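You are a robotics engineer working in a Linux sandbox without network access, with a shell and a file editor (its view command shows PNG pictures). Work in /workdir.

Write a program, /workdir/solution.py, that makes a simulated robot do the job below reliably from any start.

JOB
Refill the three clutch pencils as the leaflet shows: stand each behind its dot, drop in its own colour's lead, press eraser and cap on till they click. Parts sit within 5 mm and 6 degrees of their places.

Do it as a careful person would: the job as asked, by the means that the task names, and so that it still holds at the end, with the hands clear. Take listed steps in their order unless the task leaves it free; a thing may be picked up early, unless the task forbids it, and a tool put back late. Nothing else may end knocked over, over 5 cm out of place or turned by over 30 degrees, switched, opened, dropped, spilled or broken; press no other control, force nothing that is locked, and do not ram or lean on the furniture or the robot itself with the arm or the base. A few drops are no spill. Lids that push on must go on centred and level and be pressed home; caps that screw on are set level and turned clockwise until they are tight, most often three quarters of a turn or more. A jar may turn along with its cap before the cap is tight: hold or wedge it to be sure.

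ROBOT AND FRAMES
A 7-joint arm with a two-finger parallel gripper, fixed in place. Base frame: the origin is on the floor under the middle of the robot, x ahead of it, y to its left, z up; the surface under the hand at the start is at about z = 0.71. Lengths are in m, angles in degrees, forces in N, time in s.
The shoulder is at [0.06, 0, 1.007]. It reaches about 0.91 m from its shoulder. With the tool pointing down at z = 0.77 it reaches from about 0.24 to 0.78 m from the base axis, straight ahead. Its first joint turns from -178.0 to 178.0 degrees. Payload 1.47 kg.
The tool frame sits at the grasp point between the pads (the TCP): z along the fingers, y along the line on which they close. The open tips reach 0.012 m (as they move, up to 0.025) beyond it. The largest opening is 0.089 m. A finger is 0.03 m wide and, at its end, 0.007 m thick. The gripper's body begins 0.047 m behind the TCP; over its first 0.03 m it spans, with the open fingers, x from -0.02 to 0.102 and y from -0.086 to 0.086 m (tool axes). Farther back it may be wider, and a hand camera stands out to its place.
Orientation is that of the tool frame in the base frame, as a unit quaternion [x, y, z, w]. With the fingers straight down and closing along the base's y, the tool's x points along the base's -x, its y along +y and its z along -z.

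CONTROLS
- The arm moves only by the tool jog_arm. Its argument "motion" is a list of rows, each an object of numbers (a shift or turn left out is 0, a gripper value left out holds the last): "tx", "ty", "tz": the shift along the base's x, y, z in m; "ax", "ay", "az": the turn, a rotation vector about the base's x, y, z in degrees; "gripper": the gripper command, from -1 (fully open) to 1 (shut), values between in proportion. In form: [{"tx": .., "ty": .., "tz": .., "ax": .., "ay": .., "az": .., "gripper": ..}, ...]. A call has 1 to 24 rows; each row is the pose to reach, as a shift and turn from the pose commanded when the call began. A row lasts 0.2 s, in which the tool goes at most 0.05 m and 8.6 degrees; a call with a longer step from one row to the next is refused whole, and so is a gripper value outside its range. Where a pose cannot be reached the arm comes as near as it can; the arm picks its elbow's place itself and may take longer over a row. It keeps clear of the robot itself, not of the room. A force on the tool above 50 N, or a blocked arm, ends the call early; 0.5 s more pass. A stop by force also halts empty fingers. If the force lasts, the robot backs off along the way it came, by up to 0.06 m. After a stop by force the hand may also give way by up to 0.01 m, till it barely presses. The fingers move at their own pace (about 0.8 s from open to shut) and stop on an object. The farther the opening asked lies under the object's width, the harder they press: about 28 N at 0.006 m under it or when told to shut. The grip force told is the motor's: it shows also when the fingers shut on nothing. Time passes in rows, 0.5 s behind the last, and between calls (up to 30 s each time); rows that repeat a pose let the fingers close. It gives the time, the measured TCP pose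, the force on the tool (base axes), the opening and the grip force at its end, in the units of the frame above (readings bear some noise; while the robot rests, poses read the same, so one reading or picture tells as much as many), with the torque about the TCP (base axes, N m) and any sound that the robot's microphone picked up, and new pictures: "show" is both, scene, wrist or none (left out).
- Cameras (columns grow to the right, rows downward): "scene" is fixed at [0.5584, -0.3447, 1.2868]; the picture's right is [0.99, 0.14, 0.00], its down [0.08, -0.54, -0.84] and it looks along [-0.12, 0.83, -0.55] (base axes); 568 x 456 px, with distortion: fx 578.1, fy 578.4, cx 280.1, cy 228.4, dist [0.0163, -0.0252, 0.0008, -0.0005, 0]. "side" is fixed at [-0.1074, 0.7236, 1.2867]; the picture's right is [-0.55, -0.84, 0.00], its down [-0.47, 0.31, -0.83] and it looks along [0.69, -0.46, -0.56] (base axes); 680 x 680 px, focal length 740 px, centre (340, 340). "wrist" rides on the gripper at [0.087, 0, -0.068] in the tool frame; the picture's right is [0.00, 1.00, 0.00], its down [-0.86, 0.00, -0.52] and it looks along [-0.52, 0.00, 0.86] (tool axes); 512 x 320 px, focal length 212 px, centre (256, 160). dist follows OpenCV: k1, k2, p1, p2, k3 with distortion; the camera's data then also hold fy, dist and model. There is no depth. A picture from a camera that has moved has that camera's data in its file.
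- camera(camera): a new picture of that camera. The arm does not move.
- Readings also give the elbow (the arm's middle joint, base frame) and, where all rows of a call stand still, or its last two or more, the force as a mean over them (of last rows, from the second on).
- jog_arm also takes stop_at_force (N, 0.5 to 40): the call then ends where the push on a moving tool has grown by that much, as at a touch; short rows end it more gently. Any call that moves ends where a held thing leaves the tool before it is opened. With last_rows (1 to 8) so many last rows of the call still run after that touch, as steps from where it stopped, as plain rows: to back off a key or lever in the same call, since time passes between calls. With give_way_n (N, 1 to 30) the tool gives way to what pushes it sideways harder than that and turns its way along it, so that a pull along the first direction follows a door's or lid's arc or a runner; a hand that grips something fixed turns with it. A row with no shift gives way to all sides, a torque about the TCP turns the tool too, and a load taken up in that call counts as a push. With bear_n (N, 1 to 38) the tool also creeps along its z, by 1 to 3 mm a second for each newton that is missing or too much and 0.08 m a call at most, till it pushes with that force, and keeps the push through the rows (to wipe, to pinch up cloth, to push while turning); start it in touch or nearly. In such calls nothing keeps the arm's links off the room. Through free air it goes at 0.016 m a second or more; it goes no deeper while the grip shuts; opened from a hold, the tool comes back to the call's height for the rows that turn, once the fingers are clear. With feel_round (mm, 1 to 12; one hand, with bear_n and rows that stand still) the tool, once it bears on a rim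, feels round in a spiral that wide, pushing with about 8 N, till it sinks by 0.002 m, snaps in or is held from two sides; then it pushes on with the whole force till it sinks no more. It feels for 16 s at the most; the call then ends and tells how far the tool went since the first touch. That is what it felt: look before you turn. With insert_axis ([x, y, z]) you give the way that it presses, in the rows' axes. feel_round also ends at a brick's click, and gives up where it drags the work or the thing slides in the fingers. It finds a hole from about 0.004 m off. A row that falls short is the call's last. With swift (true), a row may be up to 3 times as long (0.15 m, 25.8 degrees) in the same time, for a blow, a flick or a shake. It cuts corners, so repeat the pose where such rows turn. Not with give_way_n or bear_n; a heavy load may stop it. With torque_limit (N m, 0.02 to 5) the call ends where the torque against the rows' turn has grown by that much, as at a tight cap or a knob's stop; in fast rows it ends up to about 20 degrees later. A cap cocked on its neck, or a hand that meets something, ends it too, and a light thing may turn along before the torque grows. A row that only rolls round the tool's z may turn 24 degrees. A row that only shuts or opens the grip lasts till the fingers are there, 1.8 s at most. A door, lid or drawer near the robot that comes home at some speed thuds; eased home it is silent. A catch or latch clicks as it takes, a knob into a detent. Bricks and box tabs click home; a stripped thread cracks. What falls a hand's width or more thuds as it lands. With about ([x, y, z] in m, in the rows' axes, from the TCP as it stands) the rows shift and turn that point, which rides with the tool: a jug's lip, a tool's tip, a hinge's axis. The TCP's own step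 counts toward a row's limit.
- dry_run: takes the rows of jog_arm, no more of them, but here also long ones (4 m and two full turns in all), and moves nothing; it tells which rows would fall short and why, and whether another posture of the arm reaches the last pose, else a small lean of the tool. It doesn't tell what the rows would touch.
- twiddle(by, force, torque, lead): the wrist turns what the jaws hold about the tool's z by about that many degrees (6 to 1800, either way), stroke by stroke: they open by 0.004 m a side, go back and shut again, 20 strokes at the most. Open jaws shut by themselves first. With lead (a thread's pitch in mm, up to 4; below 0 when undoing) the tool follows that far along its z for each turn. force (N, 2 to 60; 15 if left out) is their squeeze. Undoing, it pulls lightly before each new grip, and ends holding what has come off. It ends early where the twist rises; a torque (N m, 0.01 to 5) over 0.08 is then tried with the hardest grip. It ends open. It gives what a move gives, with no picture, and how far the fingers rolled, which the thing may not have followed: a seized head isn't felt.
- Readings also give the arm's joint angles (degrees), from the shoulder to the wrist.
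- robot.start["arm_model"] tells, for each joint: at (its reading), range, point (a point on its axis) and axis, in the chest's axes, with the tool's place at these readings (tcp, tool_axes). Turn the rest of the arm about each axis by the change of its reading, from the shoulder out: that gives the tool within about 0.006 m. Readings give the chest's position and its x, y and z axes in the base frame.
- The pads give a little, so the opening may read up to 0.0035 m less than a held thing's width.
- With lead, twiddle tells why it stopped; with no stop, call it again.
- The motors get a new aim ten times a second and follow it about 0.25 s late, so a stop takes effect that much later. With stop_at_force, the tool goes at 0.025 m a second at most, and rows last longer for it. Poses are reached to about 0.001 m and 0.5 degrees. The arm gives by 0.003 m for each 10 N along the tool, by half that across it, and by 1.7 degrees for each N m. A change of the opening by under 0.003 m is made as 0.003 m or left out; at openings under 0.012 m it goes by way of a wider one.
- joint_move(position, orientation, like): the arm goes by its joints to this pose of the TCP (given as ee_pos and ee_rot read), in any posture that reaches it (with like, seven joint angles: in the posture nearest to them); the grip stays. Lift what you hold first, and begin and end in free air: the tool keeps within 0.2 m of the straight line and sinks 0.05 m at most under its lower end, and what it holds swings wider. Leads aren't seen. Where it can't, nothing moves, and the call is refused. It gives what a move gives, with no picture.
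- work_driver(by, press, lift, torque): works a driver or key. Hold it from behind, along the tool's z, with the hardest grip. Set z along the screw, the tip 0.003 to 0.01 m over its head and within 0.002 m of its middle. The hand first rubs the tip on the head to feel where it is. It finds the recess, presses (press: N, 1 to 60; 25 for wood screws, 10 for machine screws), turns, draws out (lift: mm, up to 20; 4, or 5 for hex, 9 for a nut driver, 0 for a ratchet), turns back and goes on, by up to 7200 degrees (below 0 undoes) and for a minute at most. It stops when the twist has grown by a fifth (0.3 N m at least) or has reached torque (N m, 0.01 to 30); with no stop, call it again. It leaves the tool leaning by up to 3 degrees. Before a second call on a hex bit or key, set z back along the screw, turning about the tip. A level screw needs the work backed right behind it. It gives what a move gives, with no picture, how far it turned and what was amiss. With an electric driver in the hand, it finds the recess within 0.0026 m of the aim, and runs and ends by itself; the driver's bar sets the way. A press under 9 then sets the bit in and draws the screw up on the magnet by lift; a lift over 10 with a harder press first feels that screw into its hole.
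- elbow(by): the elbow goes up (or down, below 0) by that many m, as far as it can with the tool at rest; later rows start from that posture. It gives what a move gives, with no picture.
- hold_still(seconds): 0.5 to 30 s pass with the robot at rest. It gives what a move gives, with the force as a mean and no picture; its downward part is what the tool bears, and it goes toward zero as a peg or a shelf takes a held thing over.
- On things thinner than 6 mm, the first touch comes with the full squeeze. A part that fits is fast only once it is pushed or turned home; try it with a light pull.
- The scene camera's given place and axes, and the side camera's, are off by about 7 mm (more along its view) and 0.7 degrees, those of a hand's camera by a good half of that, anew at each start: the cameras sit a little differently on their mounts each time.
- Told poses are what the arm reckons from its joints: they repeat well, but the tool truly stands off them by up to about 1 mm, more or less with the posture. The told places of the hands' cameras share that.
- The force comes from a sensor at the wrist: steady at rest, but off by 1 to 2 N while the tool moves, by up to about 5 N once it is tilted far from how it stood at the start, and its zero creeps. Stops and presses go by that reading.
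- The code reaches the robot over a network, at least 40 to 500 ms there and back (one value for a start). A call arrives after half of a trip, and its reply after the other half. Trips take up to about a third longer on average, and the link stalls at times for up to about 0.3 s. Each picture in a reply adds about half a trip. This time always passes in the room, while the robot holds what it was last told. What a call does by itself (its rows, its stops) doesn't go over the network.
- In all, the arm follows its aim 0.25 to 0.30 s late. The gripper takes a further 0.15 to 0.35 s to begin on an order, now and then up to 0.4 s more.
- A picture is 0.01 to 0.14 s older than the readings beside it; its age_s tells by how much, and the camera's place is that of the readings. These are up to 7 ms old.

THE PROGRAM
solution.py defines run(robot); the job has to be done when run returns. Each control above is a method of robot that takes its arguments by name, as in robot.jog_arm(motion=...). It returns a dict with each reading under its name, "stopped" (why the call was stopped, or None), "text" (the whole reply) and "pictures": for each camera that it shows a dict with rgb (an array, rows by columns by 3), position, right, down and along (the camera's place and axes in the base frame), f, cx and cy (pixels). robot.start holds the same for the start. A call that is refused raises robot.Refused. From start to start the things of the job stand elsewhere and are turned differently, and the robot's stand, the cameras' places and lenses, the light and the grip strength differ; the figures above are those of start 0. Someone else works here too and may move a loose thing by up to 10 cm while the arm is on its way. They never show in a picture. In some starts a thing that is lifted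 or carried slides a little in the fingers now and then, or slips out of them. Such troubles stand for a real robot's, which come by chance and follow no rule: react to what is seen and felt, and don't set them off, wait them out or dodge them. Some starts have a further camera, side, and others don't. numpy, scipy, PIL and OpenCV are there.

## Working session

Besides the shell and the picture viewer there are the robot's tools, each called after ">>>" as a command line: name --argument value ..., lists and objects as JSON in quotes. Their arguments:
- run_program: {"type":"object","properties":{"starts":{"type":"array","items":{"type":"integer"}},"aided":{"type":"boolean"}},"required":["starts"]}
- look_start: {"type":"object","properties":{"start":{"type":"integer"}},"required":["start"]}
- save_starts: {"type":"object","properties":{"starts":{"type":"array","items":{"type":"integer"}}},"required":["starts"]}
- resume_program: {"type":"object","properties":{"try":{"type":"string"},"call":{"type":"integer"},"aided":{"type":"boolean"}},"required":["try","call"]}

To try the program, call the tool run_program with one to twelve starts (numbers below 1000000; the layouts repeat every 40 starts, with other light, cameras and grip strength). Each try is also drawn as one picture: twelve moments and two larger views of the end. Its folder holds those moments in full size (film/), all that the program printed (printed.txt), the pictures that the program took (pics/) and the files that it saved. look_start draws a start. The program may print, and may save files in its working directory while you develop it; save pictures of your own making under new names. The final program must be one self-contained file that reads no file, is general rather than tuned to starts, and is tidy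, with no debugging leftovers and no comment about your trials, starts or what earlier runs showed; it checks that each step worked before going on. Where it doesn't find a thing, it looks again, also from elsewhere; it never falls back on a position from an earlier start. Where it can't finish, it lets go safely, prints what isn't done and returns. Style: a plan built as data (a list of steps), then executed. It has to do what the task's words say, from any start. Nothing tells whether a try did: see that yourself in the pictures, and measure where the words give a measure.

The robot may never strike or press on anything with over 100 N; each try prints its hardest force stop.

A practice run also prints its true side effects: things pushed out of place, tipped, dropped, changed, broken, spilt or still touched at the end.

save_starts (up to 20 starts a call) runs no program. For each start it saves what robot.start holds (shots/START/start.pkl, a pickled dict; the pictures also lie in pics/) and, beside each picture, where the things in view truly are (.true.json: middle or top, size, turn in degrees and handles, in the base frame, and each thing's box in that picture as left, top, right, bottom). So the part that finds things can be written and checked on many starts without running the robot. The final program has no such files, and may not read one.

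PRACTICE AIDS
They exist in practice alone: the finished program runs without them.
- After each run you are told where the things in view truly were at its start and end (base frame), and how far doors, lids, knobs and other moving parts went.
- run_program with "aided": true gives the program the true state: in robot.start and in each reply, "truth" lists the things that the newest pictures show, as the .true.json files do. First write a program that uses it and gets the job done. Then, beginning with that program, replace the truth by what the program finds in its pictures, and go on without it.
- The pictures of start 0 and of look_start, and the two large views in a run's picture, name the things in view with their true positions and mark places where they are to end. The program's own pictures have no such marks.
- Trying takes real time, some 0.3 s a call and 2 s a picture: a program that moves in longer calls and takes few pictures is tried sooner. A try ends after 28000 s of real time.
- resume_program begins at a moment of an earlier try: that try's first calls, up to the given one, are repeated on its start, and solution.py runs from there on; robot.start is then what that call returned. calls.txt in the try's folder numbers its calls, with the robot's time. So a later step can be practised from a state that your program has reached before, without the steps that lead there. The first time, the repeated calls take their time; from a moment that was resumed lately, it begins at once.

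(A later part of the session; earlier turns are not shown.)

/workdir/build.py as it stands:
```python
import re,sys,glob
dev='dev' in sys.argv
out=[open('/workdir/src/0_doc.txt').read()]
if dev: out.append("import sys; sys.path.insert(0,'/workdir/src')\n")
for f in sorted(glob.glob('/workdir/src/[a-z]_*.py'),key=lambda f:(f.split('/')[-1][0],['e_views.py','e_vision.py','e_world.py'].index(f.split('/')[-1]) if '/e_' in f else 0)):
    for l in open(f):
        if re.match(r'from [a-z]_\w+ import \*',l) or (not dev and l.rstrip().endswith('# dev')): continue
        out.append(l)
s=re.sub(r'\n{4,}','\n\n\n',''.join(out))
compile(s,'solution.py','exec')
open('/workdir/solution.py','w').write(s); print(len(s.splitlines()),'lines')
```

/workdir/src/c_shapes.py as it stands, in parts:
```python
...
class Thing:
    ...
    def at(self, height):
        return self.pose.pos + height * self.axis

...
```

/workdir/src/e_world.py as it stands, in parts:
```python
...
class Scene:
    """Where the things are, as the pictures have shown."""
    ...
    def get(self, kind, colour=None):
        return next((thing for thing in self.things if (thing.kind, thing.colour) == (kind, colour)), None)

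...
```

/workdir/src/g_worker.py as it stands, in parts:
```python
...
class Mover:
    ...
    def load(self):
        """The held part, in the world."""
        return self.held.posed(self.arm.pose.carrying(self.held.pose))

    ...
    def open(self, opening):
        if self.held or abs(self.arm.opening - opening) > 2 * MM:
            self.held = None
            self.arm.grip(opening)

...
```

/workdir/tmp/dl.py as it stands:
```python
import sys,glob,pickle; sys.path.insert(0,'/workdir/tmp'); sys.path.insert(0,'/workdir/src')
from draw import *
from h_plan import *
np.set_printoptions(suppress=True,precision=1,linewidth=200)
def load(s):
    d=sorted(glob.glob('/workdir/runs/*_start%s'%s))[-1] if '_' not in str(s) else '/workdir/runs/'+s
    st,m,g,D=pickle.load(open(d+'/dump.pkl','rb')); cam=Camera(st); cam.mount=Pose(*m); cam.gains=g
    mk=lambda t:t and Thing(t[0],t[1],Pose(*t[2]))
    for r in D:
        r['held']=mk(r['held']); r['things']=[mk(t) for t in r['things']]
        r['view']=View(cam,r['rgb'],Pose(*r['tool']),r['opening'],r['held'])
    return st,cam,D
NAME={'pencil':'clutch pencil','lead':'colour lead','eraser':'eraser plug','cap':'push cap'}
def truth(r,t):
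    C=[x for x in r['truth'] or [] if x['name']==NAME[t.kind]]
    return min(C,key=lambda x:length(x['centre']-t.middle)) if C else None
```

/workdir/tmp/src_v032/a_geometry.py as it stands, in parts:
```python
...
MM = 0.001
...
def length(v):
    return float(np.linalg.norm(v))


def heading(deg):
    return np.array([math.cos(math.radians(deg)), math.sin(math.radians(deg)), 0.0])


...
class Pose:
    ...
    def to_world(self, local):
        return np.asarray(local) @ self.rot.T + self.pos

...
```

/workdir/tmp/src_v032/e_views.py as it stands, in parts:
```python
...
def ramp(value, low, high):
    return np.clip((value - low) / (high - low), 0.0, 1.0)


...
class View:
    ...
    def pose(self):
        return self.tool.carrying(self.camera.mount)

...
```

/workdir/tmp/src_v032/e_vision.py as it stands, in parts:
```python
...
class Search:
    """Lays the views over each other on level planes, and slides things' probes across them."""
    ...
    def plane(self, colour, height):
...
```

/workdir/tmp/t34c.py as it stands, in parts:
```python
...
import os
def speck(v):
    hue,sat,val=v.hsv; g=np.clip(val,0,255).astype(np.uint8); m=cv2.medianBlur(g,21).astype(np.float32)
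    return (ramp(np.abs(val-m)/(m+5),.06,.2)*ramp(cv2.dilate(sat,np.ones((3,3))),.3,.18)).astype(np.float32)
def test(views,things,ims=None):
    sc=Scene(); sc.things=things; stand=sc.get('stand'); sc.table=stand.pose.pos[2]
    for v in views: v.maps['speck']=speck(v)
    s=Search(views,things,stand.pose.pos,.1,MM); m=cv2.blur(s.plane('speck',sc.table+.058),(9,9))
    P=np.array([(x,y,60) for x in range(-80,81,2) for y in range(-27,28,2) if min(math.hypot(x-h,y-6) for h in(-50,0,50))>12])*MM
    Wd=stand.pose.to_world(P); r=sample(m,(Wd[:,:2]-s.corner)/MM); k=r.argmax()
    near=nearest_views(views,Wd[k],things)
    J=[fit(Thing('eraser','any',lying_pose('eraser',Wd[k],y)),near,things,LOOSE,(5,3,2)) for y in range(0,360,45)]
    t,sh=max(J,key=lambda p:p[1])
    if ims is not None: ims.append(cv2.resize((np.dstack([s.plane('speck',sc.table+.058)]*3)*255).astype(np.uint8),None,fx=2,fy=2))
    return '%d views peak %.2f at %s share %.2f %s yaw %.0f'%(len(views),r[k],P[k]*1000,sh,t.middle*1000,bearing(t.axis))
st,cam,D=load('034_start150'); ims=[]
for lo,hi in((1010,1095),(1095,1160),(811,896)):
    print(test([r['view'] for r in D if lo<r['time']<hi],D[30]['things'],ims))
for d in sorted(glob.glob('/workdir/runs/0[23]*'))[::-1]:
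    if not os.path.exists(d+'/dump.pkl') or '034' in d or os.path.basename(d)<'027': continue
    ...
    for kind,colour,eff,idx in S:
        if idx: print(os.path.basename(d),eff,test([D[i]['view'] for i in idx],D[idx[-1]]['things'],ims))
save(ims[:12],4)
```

View /workdir/tmp/a.png

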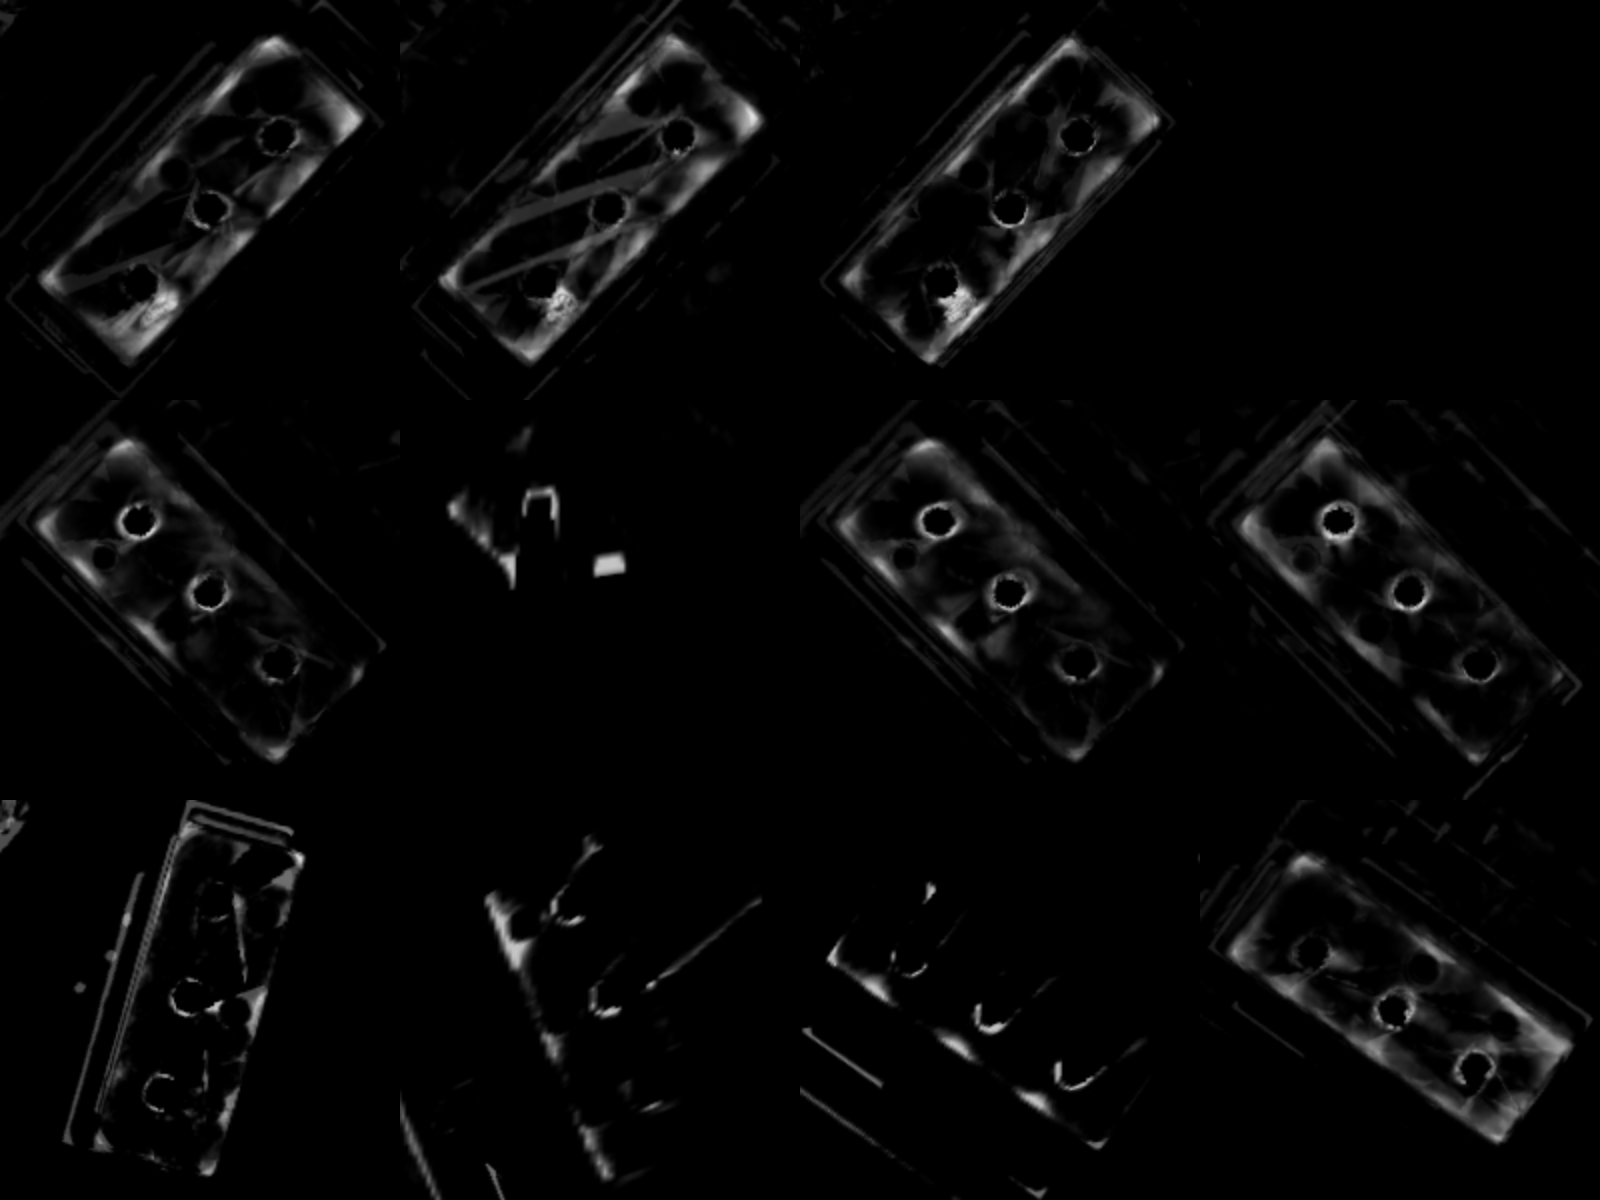

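```bash
cd /workdir/tmp && python3 - <<'E'
s=open('t34c.py').read()
a=s.index('def speck'); b=s.index("st,cam,D=load('034")
s=s[:a]+'''def speck(v):
    hue,sat,val=v.hsv; m=cv2.morphologyEx(val,cv2.MORPH_CLOSE,np.ones((17,17)))
    return (ramp(val/(m+1),.9,.7)*ramp(cv2.dilate(sat,np.ones((3,3))),.35,.2)).astype(np.float32)
def test(views,things,ims=None):
    sc=Scene(); sc.things=things; stand=sc.get('stand'); sc.table=stand.pose.pos[2]
    views=sorted(views,key=lambda v:length(v.pose.pos-stand.at(.056)))[:8]
    for v in views: v.maps['speck']=speck(v)
    s=Search(views,things,stand.pose.pos,.1,MM); pl=s.plane('speck',sc.table+.058)
    P=np.array([(x,y,60) for x in range(-82,83) for y in range(-29,30) if min(math.hypot(x-h,y-6) for h in(-50,0,50))>10])*MM
    Wd=stand.pose.to_world(P); mask=np.zeros_like(pl); ij=np.rint((Wd[:,:2]-s.corner)/MM).astype(int); mask[ij[:,1],ij[:,0]]=1; mask=cv2.morphologyEx(mask,cv2.MORPH_CLOSE,np.ones((3,3)))
    s.planes['speck',round((sc.table+.06)/.003)*.003]=pl=pl*mask
    best=(0,)
    for yaw in range(0,180,15):
        k=np.zeros((25,25),np.float32); d=heading(yaw)[:2]*5; cv2.line(k,tuple(np.rint(12-d).astype(int).tolist()),tuple(np.rint(12+d).astype(int).tolist()),1,8)
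        r=cv2.filter2D(pl,-1,k/k.sum()); i,j=np.unravel_index(r.argmax(),r.shape); best=max(best,(round(float(r.max()),2),yaw,*(s.corner*1000+(j,i)).round()))
    if ims is not None: ims.append(cv2.resize((np.dstack([pl]*3)*255).astype(np.uint8),None,fx=2,fy=2))
    return '%.2f yaw %d (%d,%d)'%best
'''+s[b:].replace("if idx: print","if idx and eff!='0': print").replace("<'027'","<'020'")
open('t34d.py','w').write(s)
E
python3 t34d.py
```

```text
0.56 yaw 120 (356,429)
0.63 yaw 135 (357,427)
0.53 yaw 135 (358,427)
031_start193 1 0.18 yaw 150 (500,449)
031_start193 1 0.18 yaw 165 (502,449)
031_start193 2 0.34 yaw 150 (454,424)
029_start135 1 0.33 yaw 60 (529,446)
029_start131 1 0.47 yaw 150 (442,252)
029_start125 1 0.62 yaw 30 (501,391)
029_start125 2 0.41 yaw 30 (501,391)
029_start123 1 0.52 yaw 30 (521,235)
029_start123 1 0.45 yaw 150 (520,234)
029_start123 2 0.24 yaw 150 (520,235)
029_start122 1 0.23 yaw 60 (520,472)
027_start113 1 0.28 yaw 150 (502,450)
027_start113 2 0.20 yaw 150 (455,423)
027_start112 1 0.29 yaw 150 (425,375)
027_start112 2 0.26 yaw 150 (439,392)
026_start105 1 0.43 yaw 150 (360,401)
024_start96 1 0.49 yaw 150 (592,319)
024_start96 2 0.42 yaw 150 (593,318)
024_start96 1 0.39 yaw 30 (575,270)
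024_start96 2 0.32 yaw 165 (612,366)
024_start95 1 0.36 yaw 150 (526,449)
024_start95 2 0.24 yaw 150 (526,449)
023_start94 1 0.37 yaw 120 (419,438)
023_start94 2 0.39 yaw 120 (419,438)
022_start92 1 0.40 yaw 150 (352,406)
022_start92 2 0.31 yaw 30 (311,436)
022_start92 1 0.40 yaw 150 (352,406)
022_start92 2 0.30 yaw 30 (311,436)
022_start91 1 0.32 yaw 150 (442,253)
```

View /workdir/tmp/a.png

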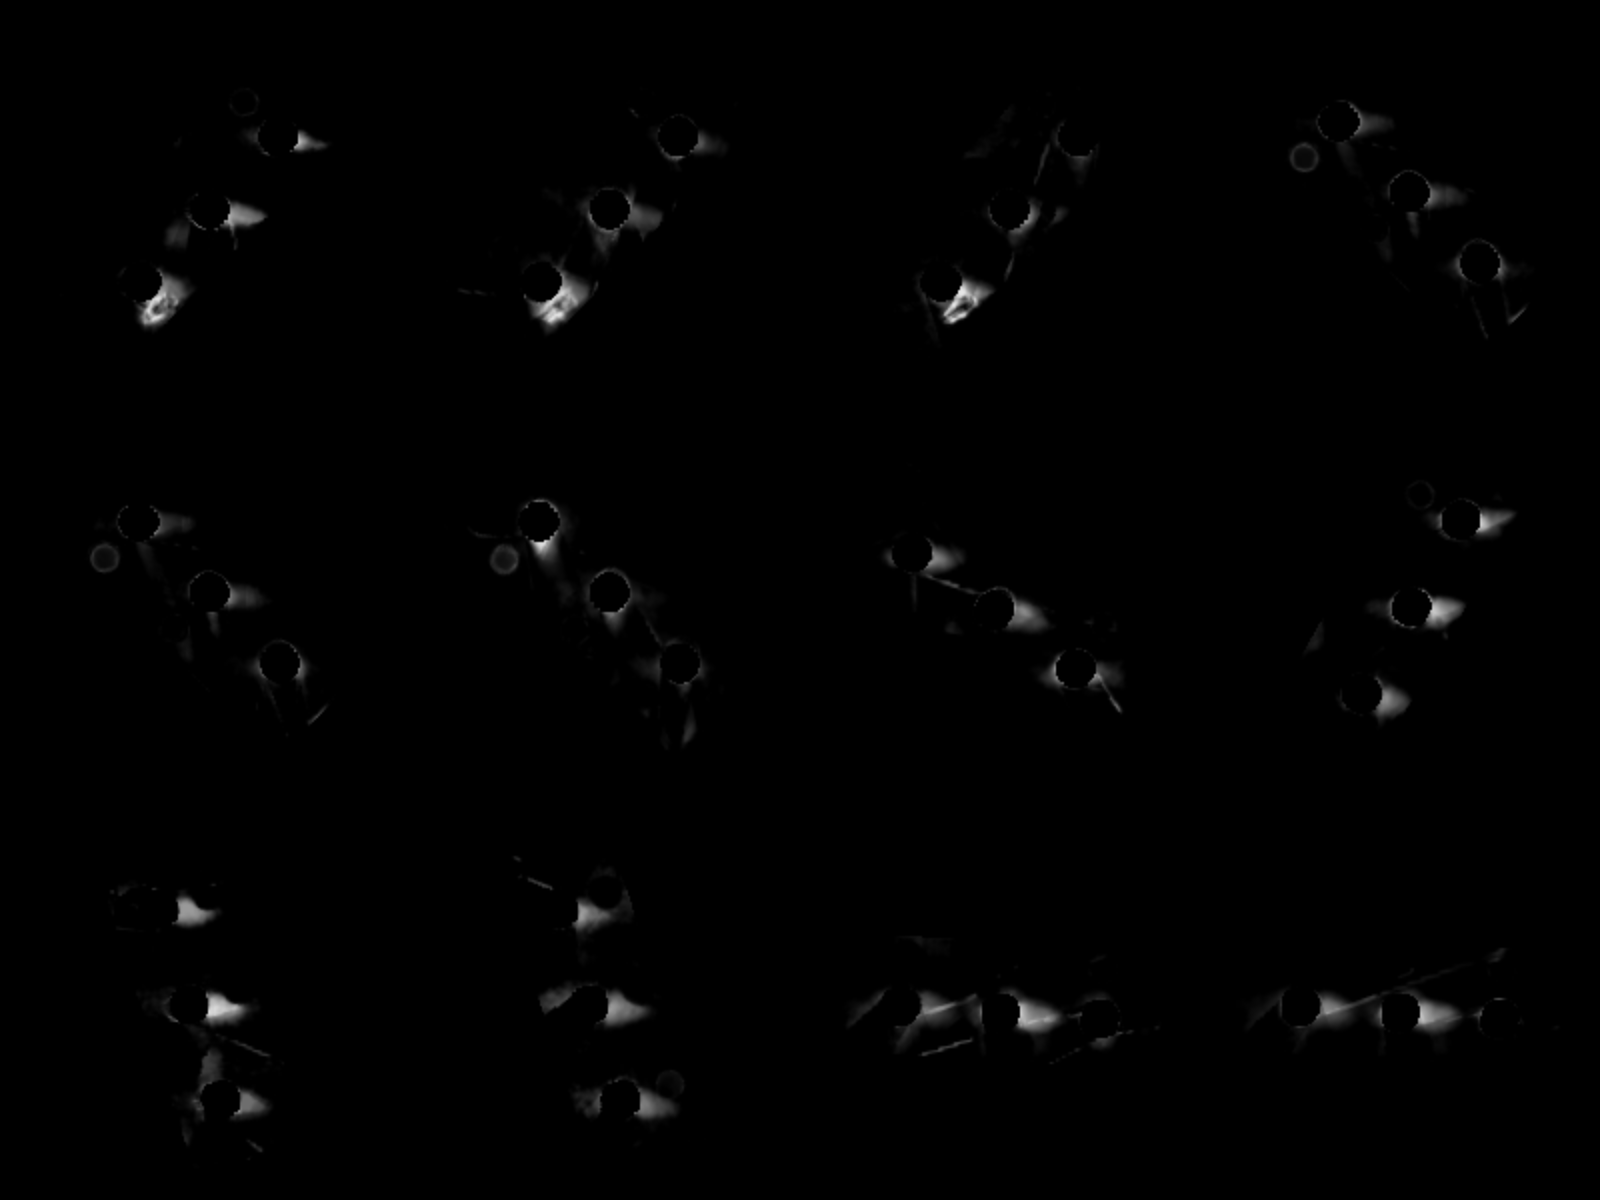

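```bash
cd /workdir && python3 build.py && python3 tmp/unused.py; wc -l solution.py; diff tmp/final_v032.py solution.py | head -200
```

```text
1979 lines
longest 120 0
['        return 0.6 * np.log(cv2.GaussianBlur(self.rgb, (0, 0), 0.6) + 15)', '    return math.log(0.2 / (dark[absorbed] * rimmed ** 2))', '                options += [(off + 3 * (x[i] ** 2 + (y[i] + 0.1) ** 2) + 6 * math.log(far),']
1979 solution.py
267c267
<         return [box((-80, 80), (-75, 75), (0, 6))] + [box((x - 5, x + 5), (-73, 73), (6, 27)) for x in (-29, 29)]
---
>         return [box((-80, 80), (-75, 75), (0, 8))] + [box((x - 5, x + 5), (-73, 73), (8, 27)) for x in (-29, 29)]
898a899,905
>     def support(self, point):
>         """The fixture whose plate is under the point, or None."""
>         for thing in filter(None, map(self.get, ("stand", "rack", "rest"))):
>             if np.all(np.abs(thing.pose.to_local(point)[:2]) < thing.pieces[0].corners.max(0)[:2]):
>                 return thing
>         return None
> 
901,907c908,909
<         heights = [self.table]
<         for thing in self.things:
<             if thing.kind in ("stand", "rack", "rest"):
<                 corners = thing.pieces[0].corners
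<                 if np.all(np.abs(thing.pose.to_local(point)[:2]) < corners.max(0)[:2]):
<                     heights.append(thing.pose.pos[2] + corners[:, 2].max())
<         return max(heights)
---
>         under = self.support(point)
>         return under.pose.pos[2] + under.pieces[0].corners[:, 2].max() if under else self.table
963c965
<         table, rack, rest, stand = self.table + np.array([0, 11, 6, 56]) * MM
---
>         table, rack, rest, stand = self.table + np.array([0, 11, 8, 56]) * MM
966a969
>         upright = [(level, [Pose(UP * level, np.eye(3))]) for level in (table, rack)]
968,969c971,972
<             return ways[:3] + [(table, [Pose(UP * (table + LENGTH[kind]), np.diag([-1.0, 1.0, -1.0]))])]
<         return ways + [(level, [Pose(UP * level, np.eye(3))]) for level in (table, rack)]
---
>             return ways[:3] + upright[:1] + [(table, [Pose(UP * (table + LENGTH[kind]), turn((0, 1, 0), 180))])]
>         return ways + upright
974a978,981
>     def balances(self, part):
>         """Whether it is an eraser that stands on the bare table; pictures hardly tell on which end."""
>         return part.kind == "eraser" and not part.lying and not self.support(part.middle)
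> 
997c1004
<         return [place[:4] for place in places[:count]]
---
>         return [place[:5] for place in places[:count]]
1007c1014,1015
<                 sense = right_way(way, views, others) + 0.2 * (min(way.axis[2], 0) + way.axis @ likely_axis)
---
>                 rare = way.axis[2] < -0.6 or self.balances(way)
>                 sense = right_way(way, views, others) + 0.2 * (way.axis @ likely_axis - rare)
1079c1087
< def fitting_holds(part, ground):
---
> def fitting_holds(part, floor):
1087c1095
<                 depth = min(part.at(height)[2] - ground - 0.3 * MM, 12 * MM)
---
>                 depth = min(part.at(height)[2] - floor, 12 * MM)
1099c1107
< def spare_holds(part, ground, sides, outward):
---
> def spare_holds(part, floor, sides, outward):
1117c1125
<             pose.pos += rot[:, 2] * min((pose.to_world(corners)[:, 2].min() - ground - 0.3 * MM) / -rot[2, 2], 12 * MM)
---
>             pose.pos += rot[:, 2] * min((pose.to_world(corners)[:, 2].min() - floor) / -rot[2, 2], 12 * MM)
1265a1274,1278
>     def lowest_grip(self, part):
>         """How low the fingertips may be set beside the part."""
>         under = self.scene.support(part.middle)
>         return self.scene.ground(part.middle) + 0.3 * MM + (BERTH[under.kind] if under else 0.0)
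> 
1290c1303
<         return cheapest(fitting_holds(part, self.scene.ground(part.middle)), judge)[1]
---
>         return cheapest(fitting_holds(part, self.lowest_grip(part)), judge)[1]
1303c1316
<         holds = spare_holds(part, self.scene.ground(part.middle), sides, self.outward(part.middle))
---
>         holds = spare_holds(part, self.lowest_grip(part), sides, self.outward(part.middle))
1335c1348
<                 holds = [hold for hold in fitting_holds(laid, self.scene.table) if hold[0] < 1]
---
>                 holds = [hold for hold in fitting_holds(laid, self.lowest_grip(laid)) if hold[0] < 1]
1621,1624c1634,1637
<         ground = self.scene.ground(part.middle)
<         if pose.to_world(self.cloud)[:, 2].min() < ground + 1.2 * MM:
<             touched = self.move(pose.shifted(UP * -0.003), MM, 2.5)
<             error = touched * (pose.to_world(self.cloud)[:, 2].min() - ground + self.arm.pose.pos[2] - pose.pos[2])
---
>         ground, tips = self.scene.ground(part.middle), pose.to_world(self.cloud)[:, 2].min()
>         if tips < self.planner.lowest_grip(part) + 0.9 * MM:
>             touched = self.move(pose.shifted(UP * (ground - tips - 2.7 * MM)), MM, 2.5)
>             error = touched * (tips - ground + self.arm.pose.pos[2] - pose.pos[2])
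1655c1668
<             fitting = self.planner.fitting_grasp(part, seat, ignore)
---
>             fitting = not self.scene.balances(part) and self.planner.fitting_grasp(part, seat, ignore)
```

```bash
cd /workdir && cp solution.py tmp/final_v035.py && rm -rf tmp/src_v035 && cp -r src tmp/src_v035 && python3 -c "import ast;ast.parse(open('solution.py').read());print('ok')"
```

```text
ok
```

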